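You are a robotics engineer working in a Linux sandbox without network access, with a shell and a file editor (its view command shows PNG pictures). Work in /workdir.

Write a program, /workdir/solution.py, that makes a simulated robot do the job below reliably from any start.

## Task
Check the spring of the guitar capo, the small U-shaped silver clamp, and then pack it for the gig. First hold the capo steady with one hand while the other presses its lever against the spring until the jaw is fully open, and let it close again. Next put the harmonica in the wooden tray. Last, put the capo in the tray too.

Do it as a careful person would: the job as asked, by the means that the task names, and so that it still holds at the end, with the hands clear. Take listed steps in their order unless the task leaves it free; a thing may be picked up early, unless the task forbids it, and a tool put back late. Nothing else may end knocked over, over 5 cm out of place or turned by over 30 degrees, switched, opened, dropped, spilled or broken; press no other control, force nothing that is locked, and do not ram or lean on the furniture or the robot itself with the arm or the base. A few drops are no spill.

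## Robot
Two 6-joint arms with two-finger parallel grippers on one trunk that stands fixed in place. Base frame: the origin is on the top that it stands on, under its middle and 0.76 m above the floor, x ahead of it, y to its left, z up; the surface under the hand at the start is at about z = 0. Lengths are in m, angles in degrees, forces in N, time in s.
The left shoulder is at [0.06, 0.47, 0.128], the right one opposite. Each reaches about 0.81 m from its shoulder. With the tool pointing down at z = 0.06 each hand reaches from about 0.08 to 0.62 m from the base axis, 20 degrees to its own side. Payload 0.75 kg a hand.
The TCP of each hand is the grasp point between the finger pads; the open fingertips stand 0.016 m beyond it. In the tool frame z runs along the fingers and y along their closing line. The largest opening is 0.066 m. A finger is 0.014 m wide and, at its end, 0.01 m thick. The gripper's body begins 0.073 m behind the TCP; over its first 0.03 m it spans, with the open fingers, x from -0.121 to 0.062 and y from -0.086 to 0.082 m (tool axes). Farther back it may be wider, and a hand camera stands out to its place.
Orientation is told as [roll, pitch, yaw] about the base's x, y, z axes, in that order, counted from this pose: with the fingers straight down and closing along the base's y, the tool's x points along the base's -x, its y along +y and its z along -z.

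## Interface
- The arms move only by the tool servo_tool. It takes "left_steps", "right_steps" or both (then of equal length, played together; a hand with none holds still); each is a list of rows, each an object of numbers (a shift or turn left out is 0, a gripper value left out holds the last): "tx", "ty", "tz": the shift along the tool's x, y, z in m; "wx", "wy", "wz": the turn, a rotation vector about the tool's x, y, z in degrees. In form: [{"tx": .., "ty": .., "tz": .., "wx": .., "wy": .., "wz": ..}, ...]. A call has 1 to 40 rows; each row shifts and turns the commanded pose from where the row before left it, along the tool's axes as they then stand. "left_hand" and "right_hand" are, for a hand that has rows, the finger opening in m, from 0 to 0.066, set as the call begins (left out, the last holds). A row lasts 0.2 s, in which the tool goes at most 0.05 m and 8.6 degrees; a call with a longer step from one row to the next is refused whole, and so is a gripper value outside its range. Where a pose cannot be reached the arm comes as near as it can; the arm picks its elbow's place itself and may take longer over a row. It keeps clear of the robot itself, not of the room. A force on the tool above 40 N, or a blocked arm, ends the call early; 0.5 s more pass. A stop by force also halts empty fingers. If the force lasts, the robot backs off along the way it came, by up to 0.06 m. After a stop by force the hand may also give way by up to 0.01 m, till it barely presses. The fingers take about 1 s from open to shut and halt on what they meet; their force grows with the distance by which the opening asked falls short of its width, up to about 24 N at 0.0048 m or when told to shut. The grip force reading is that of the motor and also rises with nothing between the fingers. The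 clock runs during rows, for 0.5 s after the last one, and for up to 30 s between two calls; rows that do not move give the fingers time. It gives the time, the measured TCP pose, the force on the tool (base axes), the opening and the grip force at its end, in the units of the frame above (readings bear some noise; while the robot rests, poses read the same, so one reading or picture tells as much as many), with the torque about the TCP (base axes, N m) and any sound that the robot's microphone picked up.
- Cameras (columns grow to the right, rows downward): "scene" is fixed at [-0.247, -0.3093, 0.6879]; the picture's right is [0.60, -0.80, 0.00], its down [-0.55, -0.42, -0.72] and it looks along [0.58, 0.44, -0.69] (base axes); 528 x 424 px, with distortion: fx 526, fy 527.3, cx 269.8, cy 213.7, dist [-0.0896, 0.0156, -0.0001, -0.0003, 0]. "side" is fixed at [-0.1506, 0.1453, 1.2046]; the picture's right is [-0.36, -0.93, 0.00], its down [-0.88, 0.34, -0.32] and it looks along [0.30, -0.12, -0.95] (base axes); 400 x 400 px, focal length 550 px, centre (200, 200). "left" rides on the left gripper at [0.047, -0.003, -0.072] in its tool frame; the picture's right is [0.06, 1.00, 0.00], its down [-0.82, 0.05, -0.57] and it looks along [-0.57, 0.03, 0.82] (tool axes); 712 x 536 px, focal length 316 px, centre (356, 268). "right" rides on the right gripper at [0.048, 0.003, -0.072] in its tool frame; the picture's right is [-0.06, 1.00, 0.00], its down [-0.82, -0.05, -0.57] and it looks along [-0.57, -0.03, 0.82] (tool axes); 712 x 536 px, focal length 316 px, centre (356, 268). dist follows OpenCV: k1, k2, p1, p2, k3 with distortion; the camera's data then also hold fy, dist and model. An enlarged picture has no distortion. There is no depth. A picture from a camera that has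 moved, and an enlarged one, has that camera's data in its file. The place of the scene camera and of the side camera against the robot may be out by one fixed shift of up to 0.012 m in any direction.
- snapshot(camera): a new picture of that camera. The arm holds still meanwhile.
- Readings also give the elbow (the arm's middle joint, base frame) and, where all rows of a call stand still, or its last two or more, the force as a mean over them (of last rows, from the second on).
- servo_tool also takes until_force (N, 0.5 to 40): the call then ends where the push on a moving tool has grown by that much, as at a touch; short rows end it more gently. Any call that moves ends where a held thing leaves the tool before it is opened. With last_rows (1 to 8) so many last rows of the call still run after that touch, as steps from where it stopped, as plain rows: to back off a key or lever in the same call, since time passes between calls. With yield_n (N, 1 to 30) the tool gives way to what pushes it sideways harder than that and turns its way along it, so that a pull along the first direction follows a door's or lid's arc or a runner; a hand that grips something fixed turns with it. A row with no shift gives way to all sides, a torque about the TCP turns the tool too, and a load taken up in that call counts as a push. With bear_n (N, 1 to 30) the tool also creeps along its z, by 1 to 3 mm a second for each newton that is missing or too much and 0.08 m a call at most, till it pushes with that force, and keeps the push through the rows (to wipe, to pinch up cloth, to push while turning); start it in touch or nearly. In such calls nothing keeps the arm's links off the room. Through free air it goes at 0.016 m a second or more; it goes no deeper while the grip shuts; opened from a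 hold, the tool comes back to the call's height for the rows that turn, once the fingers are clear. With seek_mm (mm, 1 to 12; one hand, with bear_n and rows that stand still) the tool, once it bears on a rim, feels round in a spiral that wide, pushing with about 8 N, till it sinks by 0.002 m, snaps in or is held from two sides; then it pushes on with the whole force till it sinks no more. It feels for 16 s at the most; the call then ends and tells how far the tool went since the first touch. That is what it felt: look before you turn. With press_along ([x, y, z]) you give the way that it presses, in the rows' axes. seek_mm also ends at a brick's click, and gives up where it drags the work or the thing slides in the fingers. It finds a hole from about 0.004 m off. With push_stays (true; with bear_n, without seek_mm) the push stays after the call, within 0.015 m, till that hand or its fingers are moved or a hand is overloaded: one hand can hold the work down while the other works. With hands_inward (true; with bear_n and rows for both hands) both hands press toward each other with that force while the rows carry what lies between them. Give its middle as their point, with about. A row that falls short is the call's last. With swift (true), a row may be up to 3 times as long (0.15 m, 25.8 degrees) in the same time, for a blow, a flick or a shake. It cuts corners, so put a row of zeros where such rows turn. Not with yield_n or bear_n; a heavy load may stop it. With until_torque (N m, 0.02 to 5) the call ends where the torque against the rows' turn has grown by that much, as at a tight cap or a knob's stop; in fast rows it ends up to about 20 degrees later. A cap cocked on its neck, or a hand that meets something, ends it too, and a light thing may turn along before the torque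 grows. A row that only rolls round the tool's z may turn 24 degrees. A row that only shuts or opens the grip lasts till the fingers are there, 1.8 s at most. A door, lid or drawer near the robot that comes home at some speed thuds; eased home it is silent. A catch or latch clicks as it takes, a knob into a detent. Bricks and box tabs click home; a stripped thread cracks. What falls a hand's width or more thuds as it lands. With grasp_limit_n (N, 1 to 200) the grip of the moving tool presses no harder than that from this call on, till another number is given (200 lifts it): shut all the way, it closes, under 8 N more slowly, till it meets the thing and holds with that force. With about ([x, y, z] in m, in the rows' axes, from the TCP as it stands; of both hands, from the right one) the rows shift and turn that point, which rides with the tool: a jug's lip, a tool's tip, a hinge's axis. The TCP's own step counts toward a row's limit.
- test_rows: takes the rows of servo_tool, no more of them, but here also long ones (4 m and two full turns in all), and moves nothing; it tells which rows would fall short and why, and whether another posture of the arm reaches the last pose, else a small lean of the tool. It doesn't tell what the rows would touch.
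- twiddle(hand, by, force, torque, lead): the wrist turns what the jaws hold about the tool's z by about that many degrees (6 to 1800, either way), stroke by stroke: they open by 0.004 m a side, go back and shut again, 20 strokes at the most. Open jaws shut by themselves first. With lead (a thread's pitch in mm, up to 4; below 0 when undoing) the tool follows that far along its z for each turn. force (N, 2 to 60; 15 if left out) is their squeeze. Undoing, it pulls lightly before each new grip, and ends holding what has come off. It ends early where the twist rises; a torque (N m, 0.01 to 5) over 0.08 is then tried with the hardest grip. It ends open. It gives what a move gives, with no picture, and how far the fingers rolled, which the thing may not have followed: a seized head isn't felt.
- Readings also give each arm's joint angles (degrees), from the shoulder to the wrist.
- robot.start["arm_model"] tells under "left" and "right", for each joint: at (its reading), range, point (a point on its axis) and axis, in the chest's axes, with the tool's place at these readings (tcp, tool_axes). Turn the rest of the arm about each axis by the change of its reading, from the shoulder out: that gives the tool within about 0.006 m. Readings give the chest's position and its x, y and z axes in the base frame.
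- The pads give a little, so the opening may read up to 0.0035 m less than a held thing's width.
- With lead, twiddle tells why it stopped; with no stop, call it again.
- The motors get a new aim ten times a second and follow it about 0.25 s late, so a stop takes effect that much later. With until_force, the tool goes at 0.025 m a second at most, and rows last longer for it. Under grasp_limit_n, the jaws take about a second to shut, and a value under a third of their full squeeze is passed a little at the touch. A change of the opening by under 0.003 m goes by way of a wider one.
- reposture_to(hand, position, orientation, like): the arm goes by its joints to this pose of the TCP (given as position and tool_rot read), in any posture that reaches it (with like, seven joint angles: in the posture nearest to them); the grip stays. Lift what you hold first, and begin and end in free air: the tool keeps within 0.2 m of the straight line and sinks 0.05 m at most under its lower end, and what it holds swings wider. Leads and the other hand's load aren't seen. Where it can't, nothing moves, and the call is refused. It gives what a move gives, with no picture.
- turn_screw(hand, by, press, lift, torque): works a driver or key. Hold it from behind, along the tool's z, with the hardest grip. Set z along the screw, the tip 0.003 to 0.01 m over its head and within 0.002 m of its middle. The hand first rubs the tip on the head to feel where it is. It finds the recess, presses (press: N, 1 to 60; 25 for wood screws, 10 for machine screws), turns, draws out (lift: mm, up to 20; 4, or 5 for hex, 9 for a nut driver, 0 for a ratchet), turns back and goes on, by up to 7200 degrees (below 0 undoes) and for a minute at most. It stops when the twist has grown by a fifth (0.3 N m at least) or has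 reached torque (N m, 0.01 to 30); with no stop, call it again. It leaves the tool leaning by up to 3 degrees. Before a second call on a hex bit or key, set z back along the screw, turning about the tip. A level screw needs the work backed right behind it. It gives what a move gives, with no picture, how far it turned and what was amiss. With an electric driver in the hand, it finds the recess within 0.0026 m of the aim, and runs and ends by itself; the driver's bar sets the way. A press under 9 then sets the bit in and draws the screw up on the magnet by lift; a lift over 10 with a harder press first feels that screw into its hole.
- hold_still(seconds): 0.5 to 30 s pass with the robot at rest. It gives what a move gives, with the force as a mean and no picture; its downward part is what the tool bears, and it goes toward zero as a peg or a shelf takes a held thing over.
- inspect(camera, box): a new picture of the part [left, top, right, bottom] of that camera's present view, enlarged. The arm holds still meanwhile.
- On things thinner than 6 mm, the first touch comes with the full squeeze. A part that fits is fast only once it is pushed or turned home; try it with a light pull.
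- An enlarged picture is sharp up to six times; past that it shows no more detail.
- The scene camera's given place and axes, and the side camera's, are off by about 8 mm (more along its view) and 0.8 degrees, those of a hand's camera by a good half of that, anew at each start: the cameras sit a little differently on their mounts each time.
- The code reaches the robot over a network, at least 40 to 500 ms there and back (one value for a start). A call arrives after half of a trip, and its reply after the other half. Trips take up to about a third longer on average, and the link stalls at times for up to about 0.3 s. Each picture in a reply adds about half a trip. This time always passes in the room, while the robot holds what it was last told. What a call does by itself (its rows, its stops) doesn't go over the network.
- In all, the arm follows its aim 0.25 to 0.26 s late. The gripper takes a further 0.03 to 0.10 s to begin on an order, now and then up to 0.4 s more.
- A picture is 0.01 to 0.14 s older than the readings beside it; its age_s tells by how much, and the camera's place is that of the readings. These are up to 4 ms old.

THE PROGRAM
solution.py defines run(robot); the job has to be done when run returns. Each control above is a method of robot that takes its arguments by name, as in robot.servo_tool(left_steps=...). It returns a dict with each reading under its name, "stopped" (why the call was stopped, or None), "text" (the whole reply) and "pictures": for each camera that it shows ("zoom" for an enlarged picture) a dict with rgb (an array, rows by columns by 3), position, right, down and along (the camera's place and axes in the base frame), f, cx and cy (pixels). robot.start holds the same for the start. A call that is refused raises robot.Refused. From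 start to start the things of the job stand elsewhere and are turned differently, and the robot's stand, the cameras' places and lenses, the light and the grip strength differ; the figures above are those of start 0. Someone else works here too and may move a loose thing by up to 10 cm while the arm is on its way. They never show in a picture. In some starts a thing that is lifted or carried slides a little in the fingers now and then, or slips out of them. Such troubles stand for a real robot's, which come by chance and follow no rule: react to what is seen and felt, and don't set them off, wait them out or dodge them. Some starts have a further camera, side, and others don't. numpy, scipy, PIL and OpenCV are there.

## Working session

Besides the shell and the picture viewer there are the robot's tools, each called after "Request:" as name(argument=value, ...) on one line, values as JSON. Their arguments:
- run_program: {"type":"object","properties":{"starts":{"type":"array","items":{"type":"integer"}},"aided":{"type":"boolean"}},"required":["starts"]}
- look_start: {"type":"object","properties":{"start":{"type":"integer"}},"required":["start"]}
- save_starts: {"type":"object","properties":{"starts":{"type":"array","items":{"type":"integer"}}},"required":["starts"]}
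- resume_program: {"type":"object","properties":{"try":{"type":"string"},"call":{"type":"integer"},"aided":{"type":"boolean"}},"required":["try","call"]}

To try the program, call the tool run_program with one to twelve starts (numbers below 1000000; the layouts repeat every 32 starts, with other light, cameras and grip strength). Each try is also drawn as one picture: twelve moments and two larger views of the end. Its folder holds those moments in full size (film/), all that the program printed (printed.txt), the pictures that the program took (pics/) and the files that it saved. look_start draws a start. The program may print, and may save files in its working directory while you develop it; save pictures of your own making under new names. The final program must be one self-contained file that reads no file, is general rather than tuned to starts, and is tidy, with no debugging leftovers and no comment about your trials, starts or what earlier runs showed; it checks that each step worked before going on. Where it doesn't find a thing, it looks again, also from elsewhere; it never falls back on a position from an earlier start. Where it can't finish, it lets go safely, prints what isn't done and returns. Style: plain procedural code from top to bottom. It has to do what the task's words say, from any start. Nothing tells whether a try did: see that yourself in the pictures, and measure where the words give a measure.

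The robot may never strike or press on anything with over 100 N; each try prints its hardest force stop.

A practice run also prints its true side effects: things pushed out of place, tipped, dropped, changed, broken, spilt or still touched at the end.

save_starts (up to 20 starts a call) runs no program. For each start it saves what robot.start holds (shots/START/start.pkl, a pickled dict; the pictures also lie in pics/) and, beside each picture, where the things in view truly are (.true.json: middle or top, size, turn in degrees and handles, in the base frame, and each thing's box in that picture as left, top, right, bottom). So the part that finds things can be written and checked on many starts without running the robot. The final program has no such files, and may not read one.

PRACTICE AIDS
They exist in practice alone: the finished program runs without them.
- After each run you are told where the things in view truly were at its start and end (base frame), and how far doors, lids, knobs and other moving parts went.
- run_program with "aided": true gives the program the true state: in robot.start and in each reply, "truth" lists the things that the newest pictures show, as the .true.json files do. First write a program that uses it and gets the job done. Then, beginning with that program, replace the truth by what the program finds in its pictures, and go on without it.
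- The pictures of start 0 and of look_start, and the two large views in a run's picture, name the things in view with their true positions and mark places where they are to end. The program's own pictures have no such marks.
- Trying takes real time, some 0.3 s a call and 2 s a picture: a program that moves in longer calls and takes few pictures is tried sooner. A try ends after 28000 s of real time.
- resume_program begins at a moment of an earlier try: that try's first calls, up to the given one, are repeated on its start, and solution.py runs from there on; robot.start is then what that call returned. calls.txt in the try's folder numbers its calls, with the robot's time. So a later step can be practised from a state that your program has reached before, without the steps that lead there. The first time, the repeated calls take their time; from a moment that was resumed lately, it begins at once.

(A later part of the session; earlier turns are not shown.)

```bash
cd /workdir && cat dev/motion.py dev/vision.py dev/models.py
```

```text
import cv2
import numpy as np
from scipy.ndimage import gaussian_filter1d, minimum_filter1d
from scipy.spatial.transform import Rotation

# ---------------------------------------------------------------- frames

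TOOL_DOWN = np.diag([-1.0, 1.0, -1.0])


def frame(place=(0, 0, 0), turn=(0, 0, 0)):
    """A 4 x 4 pose from a place and [roll, pitch, yaw] in degrees."""
    pose = np.eye(4)
    pose[:3, :3] = Rotation.from_euler("xyz", turn, degrees=True).as_matrix()
    pose[:3, 3] = place
    return pose


def tool_frame(place, turn):
    """A tool pose; with no turn the fingers point straight down."""
    pose = frame(place, turn)
    pose[:3, :3] = pose[:3, :3] @ TOOL_DOWN
    return pose


def twist(vector):
    """The pose change for a shift (m) and a rotation vector (rad)."""
    pose = np.eye(4)
    pose[:3, :3] = cv2.Rodrigues(np.array(vector[3:6], float))[0]
    pose[:3, 3] = vector[:3]
    return pose


def untwist(pose):
    return np.r_[pose[:3, 3], Rotation.from_matrix(pose[:3, :3]).as_rotvec()]


def apply(pose, points):
    return np.asarray(points, float) @ pose[:3, :3].T + pose[:3, 3]


def shifted(pose, shift):
    return frame(shift) @ pose


def turned(pose, point, rotation):
    """A pose turned about a point by a rotation vector (rad)."""
    return frame(point) @ twist(np.r_[0, 0, 0, rotation]) @ frame(-point) @ pose


def heading(pose):
    return np.degrees(np.arctan2(pose[1, 0], pose[0, 0]))


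def mirror(pose):
    """The capo on its other face has a mirrored pose; this is that pose's mirroring of y, or no change."""
    return np.diag([1, np.sign(np.linalg.det(pose)), 1, 1])


def upright(pose):
    """A pose without its mirroring, as a hand can take it: the fingers are alike on both sides."""
    return pose @ mirror(pose)


inv = np.linalg.inv

# ---------------------------------------------------------------- arms

JOINTS = [0, 1, 3, 4, 5, 6]
WRIST = np.array([0.0, 0.0, -0.2])  # where the wrist's axes meet, in tool axes
# How far (degrees) a joint's command must lead it to overcome friction, either way.
LEAD_UP = np.array([0.12, 0.65, 0.30, 0.08, 0.08, 0.08])
LEAD_DOWN = np.array([-0.14, -1.35, -0.30, -0.08, -0.18, -0.08])

state = {}


def set_up(robot):
    state.clear()
    state.update(robot=robot, readings=robot.start)
    chest = np.array(robot.start["chest position"])
    for hand in ("left", "right"):
        model = robot.start["arm_model"][hand]
        axes = np.array(model["axis"])[JOINTS]
        home = frame(chest + model["tcp"])
        home[:3, :3] = Rotation.from_matrix(np.transpose(model["tool_axes"])).as_matrix()
        state[hand] = dict(
            at=np.array(model["at"])[JOINTS],
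            points=np.array(model["point"])[JOINTS] + chest, home=home,
            axes=axes / np.linalg.norm(axes, axis=1, keepdims=True), thing=None)
        state[hand]["command"] = joints(hand)


def reading(hand, name):
    return state["readings"][hand + "_" + name]


def tool(hand):
    return tool_frame(reading(hand, "position"), reading(hand, "tool_rot"))


def forward(hand, angles):
    """The tool pose and the Jacobian at these joint angles."""
    arm, pose, axes, points = state[hand], np.eye(4), [], []
    for axis, point, turn in zip(arm["axes"], arm["points"], np.radians(angles - arm["at"])):
        axes.append(pose[:3, :3] @ axis)
        points.append(apply(pose, point))
        link = twist(np.r_[0, 0, 0, axis * turn])
        link[:3, 3] = point - link[:3, :3] @ point
        pose = pose @ link
    pose = pose @ arm["home"]
    return pose, np.c_[np.cross(axes, pose[:3, 3] - np.array(points)), axes].T


def inverse(hand, goal, angles):
    """The joint angles near the given ones that bring the tool nearest to the goal."""
    angles = np.array(angles, float)
    for _ in range(40):
        pose, jacobian = forward(hand, angles)
        error = np.r_[goal[:3, 3] - pose[:3, 3], untwist(goal @ inv(pose))[3:]]
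        if np.abs(error).max() < 3e-5:
            break
        step = np.degrees(np.linalg.solve(jacobian.T @ jacobian + 1e-5 * np.eye(6), jacobian.T @ error))
        angles += step * min(1.0, 15 / np.abs(step).max())
    return angles


def joints(hand):
    return inverse(hand, tool(hand), np.array(reading(hand, "joint angles"))[JOINTS])


def posture(hand, goal):
    """The joint angles for a goal, with the wrist's roll taken within its own range."""
    seeds = [np.r_[joints(hand)[:5], roll] for roll in range(-165, 180, 30)]
    seed = max(seeds, key=lambda angles: np.sum(forward(hand, angles)[0][:3, :3] * goal[:3, :3]))
    angles = inverse(hand, goal, seed)
    angles[5] = (angles[5] + 180) % 360 - 180
    return angles


def send(paths, opening=None):
    """Play joint commands, for one hand or both, as tool rows; False if the robot stopped on the way."""
    steps = {}
    for hand, commands in paths.items():
        poses = [forward(hand, angles)[0] for angles in [state[hand]["command"]] + commands]
        steps[hand] = np.array([untwist(inv(a) @ b) for a, b in zip(poses, poses[1:])]) * np.repeat([1, 180 / np.pi], 3)
    lengths = [np.linalg.norm(rows.reshape(-1, 2, 3), axis=2) / [0.045, 8] for rows in steps.values()]
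    parts = np.max(lengths, axis=(0, 2)).astype(int) + 1
    for first in range(0, parts.sum(), 40):
        order = {}
        for hand, rows in steps.items():
            rows = np.repeat(rows / parts[:, None], parts, axis=0)[first:first + 40].tolist()
            order[hand + "_steps"] = [dict(zip(("tx", "ty", "tz", "wx", "wy", "wz"), row)) for row in rows]
            if opening is not None:
                order[hand + "_hand"] = float(opening)
        state["readings"] = state["robot"].servo_tool(**order)
        if state["readings"]["stopped"]:
            break
    for hand, commands in paths.items():
        state[hand]["command"] = joints(hand) if state["readings"]["stopped"] else commands[-1]
    return not state["readings"]["stopped"]


def move(hand, goal, stride=0.025, opening=None):
    """Move the TCP in a straight line, each joint's command leading it by its friction."""
    arm, begin = state[hand], tool(hand)
    first, last = joints(hand), posture(hand, goal)
    span = max(np.linalg.norm(goal[:3, 3] - begin[:3, 3]) / stride, np.abs(last - first).max() / 6,
               np.degrees(np.linalg.norm(untwist(inv(begin) @ goal)[3:])) / 6)
    count = int(1.3 * span) + 2
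    angles, lead, commands = first, arm["command"] - first, []
    low, high = np.minimum(lead, LEAD_DOWN), np.maximum(lead, LEAD_UP)
    for part in np.arange(1, count + 1) / count:
        part = part - 0.3 * np.sin(2 * np.pi * part) / (2 * np.pi)
        pose = forward(hand, first + part * (last - first))[0]
        pose[:3, 3] = begin[:3, 3] + part * (goal[:3, 3] - begin[:3, 3])
        ahead = inverse(hand, pose, angles)
        lead = np.clip(lead + 15 * (ahead - angles), low, high)
        angles = ahead
        commands.append(angles + lead)
    arrived = send({hand: commands + commands[-1:] * 2}, opening)
    if arrived:
        now = joints(hand)
        lead = np.where(np.abs(now - first) > 0.5, lead, arm["command"] - now)
        arm["command"] = now + np.clip(lead, LEAD_DOWN, LEAD_UP)
    return arrived


def settle(hand, goal, within, stride=0.025, opening=None, tries=5):
    """Move to a goal, and correct until the readings show the tool there; False if something is in the way."""
    for _ in range(tries):
        if not move(hand, goal, stride, opening):
            return False
        error = tool(hand)[:3, 3] - goal[:3, 3]
        if error[2] > 0.003 and reading(hand, "ft_force")[2] > 15:
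            move(hand, shifted(tool(hand), [0, 0, error[2]]))
            return False
        if np.linalg.norm(error) < within:
            break
    return True


def set_fingers(hand, opening):
    send({hand: [state[hand]["command"]] * 7}, opening)
    return reading(hand, "opening")


def touch_down(hand):
    """Creep straight down until what the hand holds bears lightly on something."""
    before, rows = joints(hand), {hand + "_steps": [dict(tz=0.0)] * 18}
    state["readings"] = state["robot"].servo_tool(**rows, bear_n=3, press_along=(-tool(hand)[2, :3]).tolist())
    now = joints(hand)
    state[hand]["command"] = now + np.clip(15 * (now - before), LEAD_DOWN, LEAD_UP)


def within_reach(hand, goal):
    """The goal, leaned outward about the fingertips and rolled back as far as the arm's limits demand."""
    shoulder, tip = state[hand]["points"][1], apply(goal, TIP)
    axis = np.cross(tip - shoulder, [0, 0, 1])
    for lean in np.radians(np.arange(0, 50)):
        pose = turned(goal, tip, lean * axis / np.linalg.norm(axis))
        if np.linalg.norm(apply(pose, WRIST) - shoulder) < 0.588:
            break
    angles, roll = posture(hand, pose), joints(hand)[5]
    if abs(angles[5]) > 175 and abs(roll) > 165:
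        angles[5] = roll * 2
    return forward(hand, np.r_[angles[:5], np.clip(angles[5], -171, 171)])[0]

# ---------------------------------------------------------------- pictures

GREY = np.array([1.0, -0.7, -0.3])  # on log RGB: low on metal, rubber and plastic, high on the table


def view_of(picture, correction=np.eye(4)):
    """A picture as log colours, with its camera's pose and a mask of the pixels to trust."""
    camera = frame(picture["position"])
    camera[:3, :3] = Rotation.from_matrix(np.c_[picture["right"], picture["down"], picture["along"]]).as_matrix()
    colours = np.log(cv2.GaussianBlur(picture["rgb"].astype(np.float32), (0, 0), 0.7) + 6)
    return dict(camera=camera @ correction, f=picture["f"], centre=np.array([picture["cx"], picture["cy"]]) - 0.5,
                colours=colours, clear=np.ones(colours.shape[:2], np.float32))


def project(view, points):
    local = apply(inv(view["camera"]), points)
    return view["centre"] + view["f"] * local[..., :2] / np.maximum(local[..., 2:], 0.004)


def sample(image, pixels):
    flat = np.clip(pixels, -1e4, 1e4).reshape(len(pixels), -1, 2).astype(np.float32)
    values = cv2.remap(image, flat, None, cv2.INTER_LINEAR)
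    return values.reshape(pixels.shape[:-1] + image.shape[2:])


def split(begin, end, outward, weight, length):
    """Cut an edge into pieces: rows of middle, half extent, outward direction and weights."""
    count = max(1, int(round(np.linalg.norm(end - begin) / length)))
    return [np.r_[begin + (end - begin) * (i + 0.5) / count, (end - begin) / count / 2, outward, weight]
            for i in range(count)]


def evidence(view, pose, pieces, tint, blur, reach):
    """How much each piece of edge looks like one, at offsets (pixels) across its predicted place."""
    middle = project(view, apply(pose, pieces[:, :3]))
    half = project(view, apply(pose, pieces[:, :3] + pieces[:, 3:6])) - middle
    across = half[:, ::-1] * [1, -1] / (np.linalg.norm(half, axis=1, keepdims=True) + 1e-9)
    outward = project(view, apply(pose, pieces[:, :3] + 0.001 * pieces[:, 6:9])) - middle
    across *= np.where(np.sum(across * outward, axis=1, keepdims=True) < 0, -1, 1)
    offsets = np.arange(-reach, reach + 0.25, 0.5)
    pixels = (middle[:, None, None] + offsets[:, None, None] * across[:, None, None]
              + np.linspace(-0.85, 0.85, 7)[:, None] * half[:, None, None])
    profile = sample(view["colours"], pixels).mean(axis=2)
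    clear = minimum_filter1d(sample(view["clear"], pixels).min(axis=2), int(4 * blur) + 3, axis=1) > 0.99
    step = gaussian_filter1d(profile, 2 * blur, axis=1, order=1, mode="nearest") * 2 * np.hypot(blur, 1) * 2.5
    light = step.mean(axis=2) / 0.25
    if tint is None:
        strength = (pieces[:, 9:10] + pieces[:, 10:11]) * np.minimum(np.log1p((step @ GREY / 0.06) ** 2 + light ** 2), 2)
    else:
        strength = pieces[:, 9:10] * np.log1p(np.maximum(step @ tint / 0.06, 0) ** 2) + pieces[:, 10:11] * np.log1p(light ** 2)
    return strength, clear, middle, across


def fit(view, edges, pose, spread, tint, blurs, bend=0.0):
    """Fit a model's edges to a picture, from coarse to fine.

    edges(eye, bend) lists the pieces seen from a point. spread is how far the model may be from the
    given pose (shift, rotation, own joint), and blurs the scales (m) to work at. Gives the pose, the
    joint's angle, the share of visible edges that match, and the share of edges that are visible."""
    random = np.random.default_rng(0)
    spread, change = np.array(spread, float), np.zeros(7)
    for stage, blur in enumerate(blurs):
        here, angle = pose @ twist(change), bend + change[6]
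        eye = apply(inv(here), view["camera"][:3, 3])
        pieces = edges(eye, angle)
        blur = max(0.6, blur * view["f"] / np.linalg.norm(eye - pieces[:, :3].mean(axis=0)))
        reach = int(6 * blur + 4)
        strength, clear, middle, across = evidence(view, here, pieces, tint, blur, reach)
        if not clear[:, 2 * reach].any():
            return here, angle, 0.0, 0.0
        table = np.where(clear, strength, 0.6 * strength[:, 2 * reach][clear[:, 2 * reach]].mean())
        table[~clear[:, 2 * reach]] = 0
        table[:, [0, -1]] = 0
        points = [apply(pose @ twist(change + 1e-4 * np.eye(7)[k]), pieces[:, :3]) for k in range(6)]
        points.append(apply(here, pieces[:, :3] + 1e-4 * pieces[:, 11:14] if pieces.shape[1] > 11 else pieces[:, :3]))
        slope = np.sum((project(view, np.array(points)) - middle) * across, axis=2) / 1e-4
        seen = slope[:, clear[:, 2 * reach]]
        scatter = inv(seen @ seen.T / seen.shape[1] / (1.2 * blur) ** 2 + np.diag(spread ** -2))
        mean = np.zeros(7)
        for _ in range(7):
            trials = mean + random.standard_normal((1000, 7)) @ np.linalg.cholesky(scatter).T
            index = np.clip(np.rint(2 * (trials @ slope + reach)).astype(int), 0, 4 * reach)
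            scores = table[np.arange(len(table)), index].sum(axis=1) - (((change + trials) / spread) ** 2).sum(axis=1)
            best = trials[np.argsort(-scores)[:60]]
            scatter = 0.75 * (best - mean).T @ (best - mean) / len(best) + 0.25 * scatter
            mean = best.mean(axis=0)
        change += mean
    here, angle = pose @ twist(change), bend + change[6]
    pieces = edges(apply(inv(here), view["camera"][:3, 3]), angle)
    strength, clear, _, _ = evidence(view, here, pieces, tint, blur, reach)
    weight, clear = pieces[:, 9:11].sum(axis=1), clear[:, 2 * reach]
    near = strength[:, 2 * reach - 2:2 * reach + 3].max(axis=1)
    match = np.minimum(near, weight) @ clear / max(weight @ clear, 1e-9)
    return here, angle, match, weight @ clear / weight.sum()

# ---------------------------------------------------------------- shapes

TIP = np.array([0.0036, 0.0, 0.0165])  # the middle of a fingertip's edge, in tool axes, with the hand shut


def finger_corners(opening, side):
    """A wedge-shaped finger: back, pad's near side, tip's two corners, pad's far side."""
    corners = [[0.0111, 0.014, -0.03], [0.0111, 0.0028, -0.03], [0.0051, 0, 0], [-0.0051, 0, 0], [-0.0222, 0.0046, -0.05]]
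    return TIP + (np.array(corners) + [0, opening / 2, 0]) * [1, side, 1]


def finger_edges(opening):
    pieces = []
    for side in (-1, 1):
        back, pad, near, far, root = finger_corners(opening, side)
        pieces += split(back, near, [0, side, 0], [0.6, 0.4], 0.005) + split(pad, near, [0, side, 0], [0.3, 0.4], 0.005)
        pieces += split(near, far, [0, 0, 1], [1.5, 1.5], 0.0033) + split(far, root, [-1, 0, 0], [1, 1], 0.006)
    return np.array(pieces)


def block(x, y, z, moves=False):
    """A box from its spans in mm; moves tells whether it turns with the capo's jaw."""
    return np.array([x, y, z]).T / 1000, moves


PIVOT = np.array([0.027, -0.0156, 0.0])
# holds: where the fingertips go (x, y, z in mm), the hand's yaw, and how much less welcome that hold is.
CAPO = dict(
    name="capo", top=0.0115, tall=0.012, piece=0.006, turns=360, faces=(1, -1), tint=GREY, match=0.68, opening=0.02,
    blocks=[block((-32.5, 30.7), (12.3, 19.3), (1.7, 10.3)), block((-31, 25), (9.3, 12.3), (2.2, 9.8)),
            block((25.2, 32.8), (-19.8, 14.5), (1.7, 10.3)), block((-22, 24), (-18.6, -12.1), (1.7, 10.3), True),
            block((-20, 10.5), (-12.1, -9.6), (2.2, 9.8), True)],
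    holds=[(8, 14.3, 1, 0, 0), (-4, 14.3, 1, 180, 7), (0, -14.1, 1, 0, 8), (0, -14.1, 1, 180, 8),
           (29, -1, 1, 90, 8), (29, -1, 1, -90, 8)])
HARMONICA = dict(
    name="harmonica", top=0.014, tall=0.021, piece=0.009, turns=180, faces=(1,), tint=GREY, match=0.72, opening=0.042,
    blocks=[block((-50, 50), (-12.6, 12.6), (10, 17))],
    holds=[(x, 0, 8, yaw, abs(x) / 8) for x in (-24, -12, 0, 12, 24) for yaw in (0, 180)])
TRAY = dict(name="tray", top=0.045, tall=0.045, piece=0.018, turns=180, faces=(1,), tint=GREY, match=0.72, blocks=[
    block((-100, 100), (-65, 65), (0, 45))])
WALLS = [block(x, y, (0, 45))[0] for x, y in (((-100, 100), (-65, -58)), ((-100, 100), (58, 65)),
                                              ((-100, -93), (-65, 65)), ((93, 100), (-65, 65)))]


def jaw_frame(angle):
    return frame(PIVOT) @ twist([0, 0, 0, 0, 0, angle]) @ frame(-PIVOT)


def block_edges(shape, eye, angle):
    """The pieces of a shape's edges that show from a point; those against the background count most."""
    places = [jaw_frame(angle) if moves else np.eye(4) for _, moves in shape["blocks"]]
    rows = []
    for (span, moves), place in zip(shape["blocks"], places):
        facing = np.array([[-1], [1]]) * (apply(inv(place), eye) - span) > 0
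        for axis, one, two in np.ndindex(3, 2, 2):
            a, b = (axis + 1) % 3, (axis + 2) % 3
            if not (facing[one, a] or facing[two, b]):
                continue
            ends, outward = span.copy(), np.zeros(3)
            ends[:, a], ends[:, b] = span[one, a], span[two, b]
            outward[a], outward[b] = 2 * one - 1, 2 * two - 1
            weight = [1.0, 0.6] if outward[2] * eye[2] >= 0 else [0.4, 0.2]
            if facing[one, a] and facing[two, b]:
                outward[2], weight = 0, [0.4, 0.4] if outward[2] else [0.0, 0.1]
            for row in split(*apply(place, ends), place[:3, :3] @ outward, weight, shape["piece"]):
                rows.append(np.r_[row, moves * np.cross([0, 0, 1], row[:3] - PIVOT)])
    rows = np.array(rows)
    hidden = np.zeros(len(rows), bool)
    for (span, _), place in zip(shape["blocks"], places):
        origin = apply(inv(place), eye)
        rays = apply(inv(place), rows[:, :3] + 0.0003 * (rows[:, 6:9] + [0, 0, 0.5 * np.sign(eye[2])])) - origin
        passes = (span[:, None] - origin) / (rays + 1e-12)
        enter, leave = passes.min(axis=0).max(axis=1), passes.max(axis=0).min(axis=1)
        hidden |= (enter < leave) & (enter < 1)
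        rows[enter < leave, 9] = 0
    return rows[~hidden]


def box_points(span, count):
    return np.stack(np.meshgrid(*np.linspace(*span, count).T), axis=-1).reshape(-1, 3)


def finger_points(opening):
    """Points on the backs of both fingers, in tool axes."""
    return np.array([TIP + [wide * 0.0051 + slope * back, side * (opening / 2 + 0.47 * back), -back]
                     for side in (-1, 1) for wide, slope in ((1, 0.2), (-1, -0.34)) for back in np.arange(0, 0.055, 0.005)])


def clearance(points, pose, spans):
    """How far each set of points stays from some boxes; below zero where it enters one."""
    local = apply(inv(pose), points)
    return np.min([np.maximum(low - local, local - high).max(axis=-1).min(axis=-1) for low, high in spans], axis=0)
```

```bash
cd /workdir && cat dev/find.py dev/pick.py
```

```text
# ---------------------------------------------------------------- finding things

LYING = [0.012, 0.012, 0.012, 0.05, 0.05, 0.15, 1e-6]  # how far a thing on the table may be from its guess


def calibrate(hand, picture):
    """Set the hand camera's place so that the fingertips lie where the picture shows them."""
    view, pieces = view_of(picture), finger_edges(reading(hand, "opening"))
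    fits = []
    for shift in np.r_[np.zeros((1, 3)), np.eye(3), -np.eye(3)] * 0.006:
        fits.append(fit(view, lambda eye, angle: pieces, tool(hand) @ frame(shift), [0.005] * 3 + [0.008] * 3 + [1e-6],
                        GREY, [0.0016, 0.0008, 0.0004, 0.0002]))
    pose, _, match, _ = max(fits, key=lambda found: found[2])
    if match > state[hand].get("calibrated", 0):
        state[hand].update(calibrated=match, correction=inv(view["camera"]) @ tool(hand) @ inv(pose) @ view["camera"])


def hand_view(hand, picture):
    """A hand camera's picture with the fingers masked out."""
    view = dict(view_of(picture, state[hand]["correction"]), tip=apply(tool(hand), TIP))
    for side in (-1, 1):
        back, _, near, far, root = finger_corners(reading(hand, "opening"), side)
        outline = [near, far, root + 0.4 * (root - far), back, back + [0.002, side * 0.1, -0.035],
                   root + [0, side * 0.1, -0.02]]
        hull = cv2.convexHull(project(view, apply(tool(hand), outline)).astype(np.int32))
        cv2.fillConvexPoly(view["clear"], hull, 0)
    view["clear"] = cv2.erode(view["clear"], np.ones((5, 5)))
    return view


def candidates(view, shape, face, centre, radius, count=4):
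    """Places on the table around a point where the picture looks most like the shape seen from above."""
    cell = shape["piece"] / 4
    pieces = block_edges(shape, np.array([0, 0, 10.0]), 0)
    pieces = pieces[(pieces[:, 9] > 0.5) & (np.abs(pieces[:, 5]) < 1e-6)]
    rim = int(np.abs(pieces[:, :2]).max() / cell) + 2
    size = int(radius / cell) + rim
    grid = np.mgrid[-size:size + 1, -size:size + 1, :1][..., 0].transpose(1, 2, 0) * cell
    found = []
    for yaw in np.arange(0, shape["turns"], 6):
        plane = frame([centre[0], centre[1], shape["top"]], [0, 0, yaw]) @ np.diag([1, face, 1, 1])
        pixels = project(view, apply(plane, grid))
        colours = sample(view["colours"], pixels)
        flat = np.dstack([colours @ shape["tint"] / 0.06, colours.mean(axis=2) / 0.25]).astype(np.float32)
        clear = cv2.erode(sample(view["clear"], pixels), np.ones((5, 5))) > 0.99
        strength = {}
        for axis in (0, 1):
            step = cv2.GaussianBlur(flat, (0, 0), sigmaX=(2.0, 0.8)[axis], sigmaY=(0.8, 2.0)[axis])
            step = 2.5 * np.gradient(step, axis=axis)
            for sign in (-1, 1):
                value = np.log1p(np.maximum(sign * step[..., 0], 0) ** 2) + 0.4 * np.log1p(step[..., 1] ** 2)
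                strength[axis, sign] = cv2.dilate(np.minimum(value, 2.0) * clear, np.ones((2, 2)))
        score = np.zeros((2 * (size - rim) + 1,) * 2, np.float32)
        for piece in pieces:
            axis, (i, j) = int(abs(piece[7]) > abs(piece[6])), rim + np.rint(piece[:2] / cell).astype(int)
            score += strength[axis, int(np.sign(piece[6 + axis]))][i:i + len(score), j:j + len(score)]
        peaks = np.argwhere(score == cv2.dilate(score, np.ones((9, 9))))
        for i, j in peaks[np.argsort(-score[tuple(peaks.T)])[:count]]:
            found.append((score[i, j] / len(pieces), plane @ frame(grid[i + rim, j + rim] - [0, 0, shape["top"]])))
    chosen = []
    for score, pose in sorted(found, key=lambda entry: -entry[0]):
        apart = [untwist(inv(other) @ pose) for other in chosen]
        if len(chosen) < count and all(np.linalg.norm(a[:3]) > 2 * shape["piece"] or 0.4 < abs(a[5]) for a in apart):
            chosen.append(pose)
    return chosen


def wood(view):
    """The view reduced to two colours: the tray's, which is yellower than the table's, and all others."""
    colours = cv2.GaussianBlur(view["colours"], (0, 0), 1.0)
    red, yellow = colours @ [1, -1, 0], colours @ [-0.75, 1.75, -1]
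    excess = yellow - np.percentile(yellow[view["clear"] > 0], 20)
    mask = np.clip((excess - 0.06) / 0.1, 0, 1) * (red > 0) * (red < 0.6)
    return dict(view, colours=(mask[..., None] * [-0.095, 0.095, 0]).astype(np.float32))


def refine(view, shape, pose, spread, scales=(0.5, 0.25, 0.12, 0.06), angle=0.0):
    blurs = [scale * shape["piece"] for scale in scales]
    return fit(view, lambda eye, bend: block_edges(shape, eye, bend), pose, spread, shape["tint"], blurs, angle)


def best_fit(view, shape, guesses, spread, scales=(0.5, 0.25, 0.12, 0.06), angles=(0.0,)):
    fits = [refine(view, shape, pose, spread, scales, angle) for pose in guesses for angle in angles]
    return max(fits, key=lambda found: found[2] * min(1, found[3] / 0.5))


def look(hand):
    return hand_view(hand, state["robot"].snapshot(camera=hand)["pictures"][hand])


def look_past(hand):
    """A look with the thing in the hand masked out as well."""
    view = look(hand)
    if state[hand]["thing"]:
        for span, _ in state[hand]["thing"]["blocks"]:
            corners = box_points(span + [[-0.003], [0.003]], 2)
            hull = cv2.convexHull(project(view, apply(tool(hand) @ state[hand]["held"], corners)).astype(np.int32))
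            cv2.fillConvexPoly(view["clear"], hull, 0)
    return view


def level(view, pose):
    """Lay a fitted pose flat. Its tilt is the hand's own; from afar, trust the table's height over the picture's."""
    pose = turned(pose, view["tip"], np.cross(pose[:3, 2], [0, 0, 1]))
    ray = pose[:3, 3] - view["camera"][:3, 3]
    doubt = np.interp(np.linalg.norm(ray), [0.06, 0.25], [0, 1])
    return frame(pose[:3, 3] - ray / ray[2] * doubt * pose[2, 3], [0, 0, heading(pose)]) @ mirror(pose)


def spot(view, shape, centre, radius, expected=None):
    """Where the picture shows the shape lying around a point, best of all where it is expected; None if nowhere."""
    view = wood(view) if shape is TRAY else view
    guesses = [pose for face in shape["faces"] for pose in candidates(view, shape, face, centre, radius)]
    pose, _, match, seen = best_fit(view, shape, guesses, LYING)
    if expected is not None:
        guesses = [expected @ frame([0, shift * shape["piece"], 0]) for shift in (0, -0.4, 0.4)]
        near = best_fit(view, shape, guesses, np.multiply(LYING, 0.5), (0.2, 0.1, 0.06))
        if near[2] + 0.06 > match:
            pose, match, seen = near[0], near[2] + 0.06, near[3]
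    return level(view, pose) if match > shape["match"] and seen > (0.15 if shape is TRAY else 0.4) else None

# ---------------------------------------------------------------- picking up and setting down

LOOKOUTS = dict(
    capo=[(0.36, -0.12), (0.48, -0.12), (0.42, 0.02), (0.24, -0.12), (0.22, 0.04), (0.40, -0.28), (0.36, 0.14)],
    harmonica=[(0.21, 0.25), (0.33, 0.25), (0.12, 0.22), (0.21, 0.08), (0.40, 0.10), (0.24, 0.40)],
    tray=[(0.20, 0.05), (0.20, 0.14), (0.20, -0.04), (0.30, 0.05)])
INWARD = dict(left=-90, right=90)  # the yaw at which a hand's camera looks toward the other arm
PARKED = dict(left=tool_frame([0.30, 0.32, 0.22], [0, 0, 0]), right=tool_frame([0.38, -0.24, 0.22], [0, 0, 0]))
BENCH = frame([0.41, -0.12, 0.0], [0, 0, 0])  # free table in front of the right arm


def rise(hand, height):
    for _ in range(2):
        lack = height - tool(hand)[2, 3]
        if lack < 0.005 or move(hand, within_reach(hand, shifted(tool(hand), [0, 0, lack]))):
            return


def park(hand):
    rise(hand, 0.15)
    move(hand, PARKED[hand], stride=0.035)


def look_down(hand, x, y, yaw, height):
    """A picture from above that has a place in its upper half, which the fingers leave free."""
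    rise(hand, 0.12)
    goal = frame([x, y, 0], [0, 0, yaw]) @ tool_frame([-0.03, 0, height], [0, 0, 0])
    move(hand, within_reach(hand, goal), stride=0.035, opening=None if holding(hand) else 0.066)
    return look_past(hand)


def search(hand, shape):
    """Look for a thing from above: over its last known place first, then from several other places."""
    name = shape["name"]
    for x, y in ([state[name][:2, 3]] if name in state else []) + LOOKOUTS[name]:
        view = look_down(hand, x, y, *((INWARD[hand], 0.25) if shape is TRAY else (0, 0.23)))
        pose = spot(view, shape, (x, y), 0.22)
        if pose is not None:
            state[name] = pose
            return pose
    return None


def nearest_turn(pose, old):
    """Of a pose and the same turned half round, the one that is closer to an older one."""
    return pose if pose[:3, 0] @ old[:3, 0] > 0 else pose @ frame(turn=[0, 0, 180])


def room(points):
    """How far each set of points, given in the tray's axes, stays from its walls and from the packed harmonica."""
    free = clearance(points, np.eye(4), WALLS)
    if state.get("packed") is None:
        return free
    return np.minimum(free, clearance(points, state["packed"], [block((-51, 51), (-14, 14), (-10, 21))[0]]))


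def choose_grip(hand, shape):
    """The tool's pose on a lying thing that is most upright, keeps the fingers off the tray and suits the wrist."""
    pose, tray = state[shape["name"]], state.get("tray")
    if tray is not None and np.linalg.norm(pose[:3, 3] - tray[:3, 3]) < 0.25:
        seen = spot(look(hand), TRAY, tray[:2, 3], 0.04, tray)
        tray = tray if seen is None else nearest_turn(seen, tray)
    fingers, options = finger_points(shape["opening"] + 0.005), []
    for x, y, z, yaw, cost in shape["holds"]:
        for lean in range(-21, 22, 7):
            grip = tool_frame(np.array([x, y, z + 0.2 * abs(lean)]) / 1000, [lean, 0, yaw]) @ frame(-TIP)
            goal = within_reach(hand, upright(pose @ grip))
            slant = np.degrees(np.arcsin(goal[2, 1]))
            lack = 0 if tray is None else max(0, 0.008 - room(apply(inv(tray) @ goal, fingers)))
            strain = abs(posture(hand, goal)[5]) / 100
            options.append((cost + (slant / 10) ** 2 + (lean / 14) ** 2 + lack / 0.001 + strain, len(options), grip))
    return min(options)[2]


def come_down(hand, shape, grip):
    """Lower the open fingers around a lying thing in stages, looking again at each; False if it is lost."""
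    name, opening = shape["name"], shape["opening"]
    for gap in (0.08, 0.03, 0.005):
        last, near = state[name], gap < 0.01
        hover = within_reach(hand, shifted(upright(last @ grip), [0, 0, shape["tall"] + gap - apply(grip, TIP)[2]]))
        settle(hand, hover, 0.06 * opening if near else 0.004, opening=opening if near else 0.05)
        found = spot(look(hand), shape, last[:2, 3], 0.03, last)
        if found is None:
            return False
        state[name] = nearest_turn(found, last) if shape["turns"] < 360 else found
        change = inv(upright(last @ grip)) @ upright(state[name] @ grip)
        if abs(heading(change)) > 15 or np.linalg.norm(change[:3, 3]) > (0.01 if near else 0.035):
            return False
    goal = within_reach(hand, upright(state[name] @ grip))
    settle(hand, goal, 0.0015, stride=0.012, tries=2)
    return np.linalg.norm(tool(hand)[:3, 3] - goal[:3, 3]) < 0.009


def holding(hand):
    """Whether the fingers still have the thing; if it has slipped out, note where to look for it."""
    arm = state[hand]
    if arm["thing"] and reading(hand, "opening") < 0.004:
        state[arm["thing"]["name"]] = tool(hand) @ arm["held"]
        arm["thing"] = None
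    return arm["thing"] is not None


def measure_held(hand):
    """Measure in a picture how the thing sits in the fingers."""
    arm = state[hand]
    if not holding(hand):
        return False
    view, shape, fits = look(hand), dict(arm["thing"], tint=None), []
    for tilt in (0, -0.2, 0.2, -0.45, 0.45):
        pose, _, match, _ = best_fit(view, shape, [tool(hand) @ turned(arm["held"], TIP, [0, tilt, 0])],
                                     [0.005, 0.002, 0.003, 0.05, 0.08, 0.05, 1e-6])
        fits.append((match - 0.15 * abs(tilt), len(fits), pose))
    if max(fits)[0] > 0.7:
        arm["held"] = inv(tool(hand)) @ max(fits)[2]
    return holding(hand)


def pick_up(hand, shape):
    """Find a thing, grip it and lift it a little; nothing to do if the hand has it already."""
    name, opening = shape["name"], shape["opening"]
    for _ in range(8):
        if holding(hand):
            break
        if search(hand, shape) is None:
            return False
        grip = choose_grip(hand, shape)
        if not (come_down(hand, shape, grip) and 0.28 * opening < set_fingers(hand, 0) < 0.72 * opening):
            set_fingers(hand, opening)
            continue
        held = inv(tool(hand)) @ state[name]
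        held = turned(held, TIP, np.cross(held[:3, 1], [0, np.sign(held[1, 1]), 0]))  # the pads square it up
        state[hand].update(thing=shape, held=shifted(held, [0, -apply(held @ grip, TIP)[1], 0]))
        move(hand, within_reach(hand, shifted(tool(hand), [0, 0, 0.03])), stride=0.012)
        measure_held(hand)
    return holding(hand)


def tool_for(hand, place, height):
    """The tool pose that has the held thing level above a place, as far as a small tilt of the hand allows."""
    arm = state[hand]
    goal = place @ mirror(arm["held"]) @ inv(arm["held"])
    axis = np.cross(goal[:3, 2], [0, 0, -1])
    goal = turned(goal, apply(goal, TIP), axis * max(1 - np.radians(15) / (np.linalg.norm(axis) + 1e-9), 0))
    underside = np.vstack([box_points(span, 2) for span, _ in arm["thing"]["blocks"]]) * [1, 1, 0]
    sag = place[2, 3] - apply(within_reach(hand, goal) @ arm["held"], underside)[:, 2].min()
    return within_reach(hand, shifted(goal, [0, 0, height + sag]))


def carry(hand, place, height, within=0.005):
    """Bring the held thing over a place; False if it is lost on the way or something is in its way."""
    return holding(hand) and settle(hand, tool_for(hand, place, height), within, stride=0.018) and holding(hand)


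def set_down(hand, place):
    """Lower the held thing onto a place, open the fingers a little and lift them away; keep it if it lands too high."""
    arm, landed = state[hand], False
    if carry(hand, place, 0.009, 0.0025):
        touch_down(hand)
        landed = holding(hand) and tool(hand)[2, 3] < tool_for(hand, place, 0.015)[2, 3]
    if landed:
        state[arm["thing"]["name"]], arm["thing"] = place @ mirror(arm["held"]), None
        set_fingers(hand, reading(hand, "opening") + 0.009)
    rise(hand, 0.12)
    return landed
```

```bash
cd /workdir && cat dev/job.py dev/dbg.py
```

```text
# ---------------------------------------------------------------- checking the spring

LIFTED_CAPO = dict(CAPO, tint=None)  # in the air its metal mirrors the table, so any edge counts
FULLY_OPEN = 23.0  # degrees; the jaw's stop is at 25
PRESENTED = tool_frame([0.41, -0.06, 0.13], [0, 72, -90])
STAND_BY = tool_frame([0.36, 0.17, 0.2], [0, 0, -90])
PRESS = frame([-0.0145, -0.0005, 0.008], [0, 30, 4]) @ frame(-TIP)  # the left fingertips just inside the U


def jaw_angle():
    """The jaw's angle in degrees as the holding hand's camera shows it; None if it does not."""
    if not holding("right"):
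        return None
    _, angle, match, _ = best_fit(look("right"), LIFTED_CAPO, [tool("right") @ state["right"]["held"]],
                                  [0.002] * 3 + [0.04, 0.06, 0.04, 0.06], (0.25, 0.12, 0.06), np.radians(np.arange(0, 26, 5)))
    return np.degrees(angle) if match > 0.8 else None


def well_held():
    """Whether the capo sits about square in the fingers, with the tips well down on its bar."""
    grip = inv(state["right"]["held"])
    x, y, z = apply(grip, TIP)
    askew = np.linalg.norm(untwist(tool_frame([0, 0, 0], [0, 0, 0]) @ upright(grip))[3:])
    return np.degrees(askew) < 20 and -0.003 < x < 0.021 and y > 0.008 and z < 0.009


def present_capo():
    """Hold the capo out to the left hand, open end up; if it sits askew, set it down and grip it anew."""
    for _ in range(7):
        if not pick_up("right", CAPO):
            return False
        if well_held():
            rise("right", 0.08)
            if holding("right"):
                settle("right", PRESENTED, 0.006, stride=0.018)
            if measure_held("right") and well_held():
                return True
        if holding("right"):
            rise("right", 0.07)
        if carry("right", BENCH, 0.05):
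            set_down("right", BENCH)
    return False


def enter_capo(depth):
    """Guide the shut left fingers into the capo's U; gives the tool's pose there, or None."""
    capo = tool("right") @ state["right"]["held"]
    move("left", STAND_BY, stride=0.035, opening=0.066)
    for back, count, step in ((0.06, 2, 0.009), (0.033, 1, 0.004), (0.016, 0, 0)):
        if not settle("left", upright(capo @ PRESS) @ frame([0, 0, -back]), 0.003 if count else 0.0015, tries=3):
            return None
        view, grid = look("left"), step * np.arange(-count, count + 1)
        guesses = [shifted(capo, view["camera"][:3, :2] @ [x, y]) for x in grid for y in grid]
        guesses += [shifted(capo, 2 * z * view["camera"][:3, 2]) for z in grid]
        capo, _, match, _ = best_fit(view, LIFTED_CAPO, guesses, [0.002 + 0.003 * count] * 3 + [0.03] * 3 + [1e-6],
                                     (0.25, 0.12, 0.06))
        if match < 0.8 or (reading("left", "opening") > 0.003 and set_fingers("left", 0) > 0.003):
            return None
    if not (measure_held("right") and well_held()):
        return None
    inside = capo @ PRESS @ frame([0, 0, depth])
    return inside if settle("left", upright(inside), 0.002, stride=0.008, tries=2) else None


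def press_lever(inside):
    """Part the left fingers so that one presses the lever to its stop, then ease it back; gives the angle reached."""
    lead = state["left"]["command"] - joints("left")

    def part_fingers(opening):
        along = frame([0, -np.clip(opening - 0.01, 0, 0.02) / 2, 0])
        send({"left": [inverse("left", upright(inside @ along), joints("left")) + lead] * 5}, opening)
        return reading("left", "opening")

    width, angle = 0.0, None
    for asked in [0.008, 0.014, *np.arange(0.02, 0.048, 0.0033)]:
        before, width = width, part_fingers(asked)
        if asked > 0.017 and asked - width < 0.001:  # no spring to be felt: the finger is off the lever
            return None
        if asked > 0.021 and width - before < 0.0017:
            angle = jaw_angle()
        if (angle or 0) > FULLY_OPEN or not holding("right"):
            break
    for asked in np.linspace(width, 0, 5):
        part_fingers(asked)
    return angle


def check_spring():
    for depth in (0, 0.002, 0, 0.004, 0.002, -0.002):
        if not holding("right"):
            park("left")
        if not present_capo():
            return False
        inside = enter_capo(depth)
        opened = None if inside is None else press_lever(inside)
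        along_bar = (tool("right") @ state["right"]["held"])[:3, 0]  # a pull this way cannot tip the capo
        move("left", shifted(tool("left"), -0.025 * along_bar), stride=0.005)
        move("left", tool("left") @ frame([0, 0, -0.05]))
        closed = jaw_angle()
        move("left", STAND_BY, stride=0.035)
        if opened is not None and opened > FULLY_OPEN and (closed is None or closed < 5):
            return True
    return False


# ---------------------------------------------------------------- packing

FLOOR = 0.006  # the height of the tray's floor
CARRY = 0.06  # a thing this far above the floor clears the tray's rim
HARMONICA_PLACE = frame([-0.028, 0.002, FLOOR], [0, 0, 33])  # in the tray's axes; leaves a corner for the capo


def find_tray(hand):
    tray = search(hand, TRAY)
    if tray is not None:
        state["tray"] = nearest_turn(tray, np.eye(4))
    return tray is not None


def tray_is_there(hand):
    """Carry the held thing over the tray and correct the tray's place from there; False if it does not show."""
    tray = state["tray"]
    over = tray @ frame([0.01, 0, FLOOR], [0, 0, INWARD[hand]]) @ tool_frame([-0.025, 0, 0], [0, 0, 0]) @ state[hand]["held"]
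    if not carry(hand, frame([*over[:2, 3], FLOOR], [0, 0, heading(over)]), CARRY):
        return False
    tray = spot(look_past(hand), TRAY, tray[:2, 3], 0.04, tray)
    if tray is not None:
        state["tray"] = nearest_turn(tray, np.eye(4))
    return tray is not None


def capo_place():
    """The place on the tray's floor with the most room for the capo and the fingers around it."""
    grip = inv(state["right"]["held"])
    points = np.vstack([apply(grip, finger_points(0.023))] + [box_points(span, 3) for span, _ in CAPO["blocks"]])
    points = apply(mirror(grip), points)
    shifts = np.mgrid[-0.06:0.061:0.004, -0.036:0.037:0.004, FLOOR:1].reshape(3, -1).T
    far = np.linalg.norm(apply(state["tray"], shifts) - state["right"]["points"][1], axis=1)
    options = []
    for yaw in range(-40, 141, 10):
        placed = apply(frame(turn=[0, 0, yaw]), points) + shifts[:, None]
        merit = room(placed) - 0.1 * np.maximum(far - 0.57, 0) - 1e-5 * abs(yaw - 50)
        options.append((merit.max(), yaw, shifts[merit.argmax()]))
    _, yaw, shift = max(options)
    return frame(shift, [0, 0, yaw])


def harmonica_place():
    grip = inv(state["left"]["held"])
    return nearest_turn(HARMONICA_PLACE, grip @ tool_frame([0, 0, 0], [0, 0, 0]))


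def put_in_tray(hand, place):
    """Set the held thing down in the tray, where place() tells in the tray's axes; False if it slips or stays held."""
    for _ in range(3):
        rise(hand, 0.095)
        if holding(hand) and tray_is_there(hand) and measure_held(hand):
            target = state["tray"] @ place()
            if carry(hand, target, CARRY, 0.003) and measure_held(hand) and set_down(hand, target):
                return True
        if not (holding(hand) and find_tray(hand)):
            break
    return False


def seen_in_tray(hand, shape):
    """The pose in the tray's axes at which a thing lies inside it; None if it is not seen there."""
    for shift, turn, height in ((0.0, 0, 0.21), (0.03, 25, 0.19), (0.02, -25, 0.25)):
        x, y = state["tray"][:2, 3]
        view = look_down(hand, x + shift, y, INWARD[hand] + turn, height)
        tray = spot(view, TRAY, (x, y), 0.13)
        if tray is None:
            continue
        state["tray"] = nearest_turn(tray, np.eye(4))
        pose = spot(view, shape, tray[:2, 3], 0.08)
        if pose is not None:
            inside = inv(state["tray"]) @ pose
            outline = apply(inside, np.vstack([box_points(span, 2) for span, _ in shape["blocks"]]))
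            if np.all(np.abs(outline[:, :2]) < [0.096, 0.061]):
                state[shape["name"]] = pose
                return frame([*inside[:2, 3], FLOOR], [0, 0, heading(inside)])
    return None


def pack(hand, shape, place):
    """Put a thing in the tray and see that it lies there; if it slips on the way, pick it up and set it down anew."""
    for _ in range(7):
        if not pick_up(hand, shape):
            break
        if put_in_tray(hand, place):
            pose = seen_in_tray(hand, shape)
            if pose is not None:
                return pose
    return None if holding(hand) else seen_in_tray(hand, shape)


def pack_harmonica():
    carry("right", BENCH, 0.03)
    if not find_tray("left"):
        return False
    state["packed"] = pack("left", HARMONICA, harmonica_place)
    return state["packed"] is not None


def pack_capo():
    park("left")
    return pack("right", CAPO, capo_place) is not None


def let_go():
    """Set down whatever is still held, and take both hands away."""
    for hand, x, y in (("left", 0.38, 0.22), ("right", *BENCH[:2, 3])):
        if holding(hand):
            place = frame([x, y, 0], [0, 0, heading(tool(hand) @ state[hand]["held"])])
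            rise(hand, 0.09)
            if carry(hand, place, CARRY):
                set_down(hand, place)
        park(hand)


def run(robot):
    set_up(robot)
    for hand in ("left", "right"):
        calibrate(hand, robot.start["pictures"][hand])
    steps = [("check the capo's spring", check_spring), ("put the harmonica in the tray", pack_harmonica),
             ("put the capo in the tray", pack_capo)]
    try:
        find_tray("left")
        while steps and steps[0][1]():
            steps.pop(0)
    except robot.Refused as refusal:
        print("A call was refused:", refusal)
    try:
        let_go()
    except robot.Refused as refusal:
        print("A call was refused:", refusal)
    print("Not done: " + "; ".join(name for name, _ in steps) if steps else "All done.")

import pickle, time
np.set_printoptions(precision=4, suppress=True, linewidth=220)
LOG = []; DEPTH = [0]
def log(*a):
    with open('log.txt', 'a') as f: print('%6.1f' % state['readings']['t'], ' ' * DEPTH[0], *a, file=f)
def ps(p):
    if isinstance(p, np.ndarray) and p.shape == (4, 4):
        return '(%.1f %.1f %.1f | %.1f %.1f %.1f)' % (*(p[:3, 3] * 1000), *Rotation.from_matrix(upright(p)[:3, :3]).as_euler('xyz', degrees=True)) + ' M' * int(np.linalg.det(p) < 0)
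    if isinstance(p, dict): return p.get('name', 'view')
    if isinstance(p, float): return '%.4f' % p
    if isinstance(p, (list, tuple)) or callable(p): return '..'
    return str(p)
def true(name):
    for x in state.get('truth', []):
        if x['name'] == name and (name != 'capo jaw' or 'now' in x): return x
def look(hand):
    r = state['robot'].snapshot(camera=hand)
    for x in r.get('truth', []):
        state['truth'] = [x] + [y for y in state.get('truth', []) if not (y['name'] == x['name'] and ('centre' in y) == ('centre' in x))]
    LOG.append(dict(tag=str(len(LOG)), hand=hand, pic=r['pictures'][hand], fits=[], correction=state[hand]['correction'], thing=state[hand]['thing'], held=state[hand].get('held'),
                    readings={k: v for k, v in state['readings'].items() if k not in ('pictures', 'text', 'truth')}, truth=list(r.get('truth', []))))
    view = hand_view(hand, r['pictures'][hand]); view['log'] = len(LOG) - 1
    return view
_best_fit = best_fit
def best_fit(view, shape, guesses, spread, *a, **k):
    r = _best_fit(view, shape, guesses, spread, *a, **k)
    LOG[view['log']]['fits'].append((shape, guesses, spread, r))
    t = true(dict(capo='guitar capo', harmonica='harmonica', tray='wooden tray')[shape['name']]); j = true('capo jaw')
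    log('FIT', view['log'], shape['name'], ps(r[0]), 'jaw %.1f m %.2f s %.2f' % (np.degrees(r[1]), r[2], r[3]),
        *(['TRUE', t.get('centre'), t.get('yaw'), j and j['now']] if t else []))
    return r
_move = move
def move(hand, goal, *a, **k):
    ok = _move(hand, goal, *a, **k)
    log('move', hand, np.round(goal[:3, 3] * 1000).astype(int), 'err', np.round((tool(hand)[:3, 3] - goal[:3, 3]) * 1000, 1), '%.1f' % np.degrees(np.linalg.norm(untwist(inv(goal) @ tool(hand))[3:])), 'F', np.round(reading(hand, 'ft_force')).astype(int), 'open', reading(hand, 'opening'))
    return ok
_send = send
def send(paths, opening=None):
    ok = _send(paths, opening)
    if not ok: log('STOPPED', state['readings']['stopped'])
    for h in paths:
        if opening is not None and abs(opening - state[h].get('asked', -1)) > 1e-6:
            state[h]['asked'] = opening; log('fingers', h, '%.4f' % opening, reading(h, 'opening'), reading(h, 'finger_force'))
    for line in state['readings']['text'].split('\n'):
        if 'sound' in line or 'thud' in line or 'heard' in line: log('SOUND', line)
    return ok
_touch = touch_down
def touch_down(hand):
    p = tool(hand); _touch(hand)
    log('TOUCH', hand, np.round(p[:3, 3] * 1e3, 1), np.round((tool(hand)[:3, 3] - p[:3, 3]) * 1e3, 1), np.round(reading(hand, 'ft_force')), reading(hand, 'opening'), state['readings']['stopped'])
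def traced(name):
    f = globals()[name]
    def g(*a, **k):
        log('>', name, *map(ps, a)); DEPTH[0] += 1
        r = f(*a, **k)
        DEPTH[0] -= 1
        log('<', name, ps(r), *(['held', ps(inv(state[a[0]]['held']))] if name == 'measure_held' else []))
        return r
    globals()[name] = g
for _n in 'search come_down measure_held pick_up set_down jaw_angle present_capo enter_capo press_lever check_spring tray_is_there capo_place put_in_tray seen_in_tray pack let_go choose_grip'.split():
    if _n in globals(): traced(_n)
_run = run
def run(robot):
    t0 = time.time()
    try: _run(robot)
    finally:
        for l in LOG: l['pic'] = dict(l['pic'], rgb=cv2.imencode('.png', l['pic']['rgb'])[1])
        pickle.dump(LOG, open('log.pkl', 'wb')); log('END real %.0f s' % (time.time() - t0), 'cal', state['left'].get('calibrated'), state['right'].get('calibrated'))
```

```bash
cd /workdir && ls runs | tail -20 && cat rep.py pr.py t34.py && grep -n "enter_capo" runs/024_start10/log.txt
```

```text
017_start23
018_start13
018_start18
018_start23
018_start5
018_start6
018_start8
019_start8
020_start14
020_start17
020_start2
020_start3
020_start6
020_start8
021_start6
022_start6
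023_start6
024_start10
024_start9
025_start10
import sys,glob,re,os
for d in sorted(glob.glob('runs/%s_*'%sys.argv[1]),key=lambda x:int(x.split('start')[1])):
    if not os.path.exists(d+'/log.txt'): continue
    T=open(d+'/log.txt').read().split('\n');c=lambda k:sum(k in l for l in T)
    print(d,'| t',T[-2].split()[0],'search',c('> search'),'downF',c('< come_down False'),'enter',c('> enter_capo'),'enterF',c('< enter_capo None'),'trayF',c('< tray_is_there False'),'setdown',c('> set_down'),'seenF',c('< seen_in_tray None'),'jaw',[l.split()[-1][:4] for l in T if '< jaw_angle' in l])
    m={}
    for l in T:
        r=re.search(r'FIT \d+ (\w+).* m ([\d.]+) s ([\d.]+)',l)
        if r: m.setdefault(r[1],[]).append(r[2][1:] if r[2][0]=='0' else '1')
    print('   m',*['%s:%s'%(k[0],' '.join(sorted(v)[:3])) for k,v in m.items()],'| in tray',*[' '.join(l.split()[3:5]+l.split()[-1:]) for l in T if '< seen_in_tray (' in l])
    on=False;w=[]
    for l in T:
        if '> press_lever' in l: on=True
        if on and 'fingers left' in l: w.append((float(l.split()[3]),float(l.split()[4])))
        if '< press_lever' in l:
            on=False
            if w: print('   press first %.1f max %.1f/%.1f last %.1f/%.1f'%tuple(1e3*x for x in (w[0][1],max(w)[1],max(w)[0],w[-2][1],w[-2][0])),end='')
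            w=[]
    h=[(l.split()[0],re.findall(r'[-\d.]+',l.split('held (')[1])) for l in T if '< measure_held' in l]
    print('  held x/z/tilt',*['%.0f/%.0f/%.0f'%(float(v[0]),float(v[2]),float(v[4])) for t,v in h])
    for l in T:
        if 'STOPPED' in l: print('   ',' '.join(l.split())[:110])
import sys,re
for d in sys.argv[1:]:
    on=False;print('==',d);last=''
    for l in open('runs/'+d+'/log.txt'):
        if 'move left' in l: last=l
        if '> press_lever' in l: on=True;print(' '.join(last.split()[:1]),re.search(r'err.*?F \[.*?\]',last)[0],end=': ')
        if on and 'fingers left' in l: print('%.0f/%.0f'%tuple(1e3*float(x) for x in l.split()[3:5]),end=' ')
        if on and 'SOUND' in l: print('THUD',end=' ')
        if on and '< jaw' in l: print('A='+l.split()[-1][:4],end=' ')
        if on and 'STOPPED' in l: print('STOP',end=' ')
        if '< press_lever' in l: on=False;print()
import sys
exec(open('lib.py').read())
ims=[];lab=[]
for a in sys.argv[1:]:
    run,idx=a.split(':');L=load2('runs/'+run)
    for i in eval(idx):
        l=L[i];v=l['view'];im=None
        r=max(l['fits'],key=lambda f:f[3][2]);sh=r[0];r=r[3]
        im=draw(l['pic']['rgb'],v,r[0],block_edges(sh,apply(inv(r[0]),v['camera'][:3,3]),r[1]),k=2,gamma=.6)
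        im=draw(None,v,tool_of(l['readings'],l['hand']),finger_edges(l['readings'][l['hand']+'_opening']),(0,0,255),k=2,im=im)
        ims.append(im[20:620,412:1012]);lab.append(run+' %d'%i)
    print(run,[np.round(untwist(state[h]['correction'])*[1e3,1e3,1e3,57,57,57],1) for h in ('left','right')])
mont(ims,'pics/m.png',4,390,lab)
129: 199.1   > enter_capo 0
147: 233.7   < enter_capo (409.7 -22.0 146.8 | -133.3 83.2 136.4) M
176: 261.7   > enter_capo 0.0020
195: 292.7   < enter_capo (413.2 -26.7 144.5 | -143.2 80.4 125.7) M
224: 320.4   > enter_capo 0
244: 353.8   < enter_capo (418.6 -32.1 158.2 | -164.5 73.0 105.3) M
274: 387.4   > enter_capo 0.0040
296: 424.5   < enter_capo (415.8 -39.0 149.8 | -164.7 69.6 104.8) M
325: 454.3   > enter_capo 0.0020
346: 489.0   < enter_capo (416.0 -43.2 161.0 | -167.7 63.6 101.8) M
385: 537.3   > enter_capo -0.0020
406: 571.4   < enter_capo (418.2 -46.4 159.6 | -170.4 58.5 100.2) M
```

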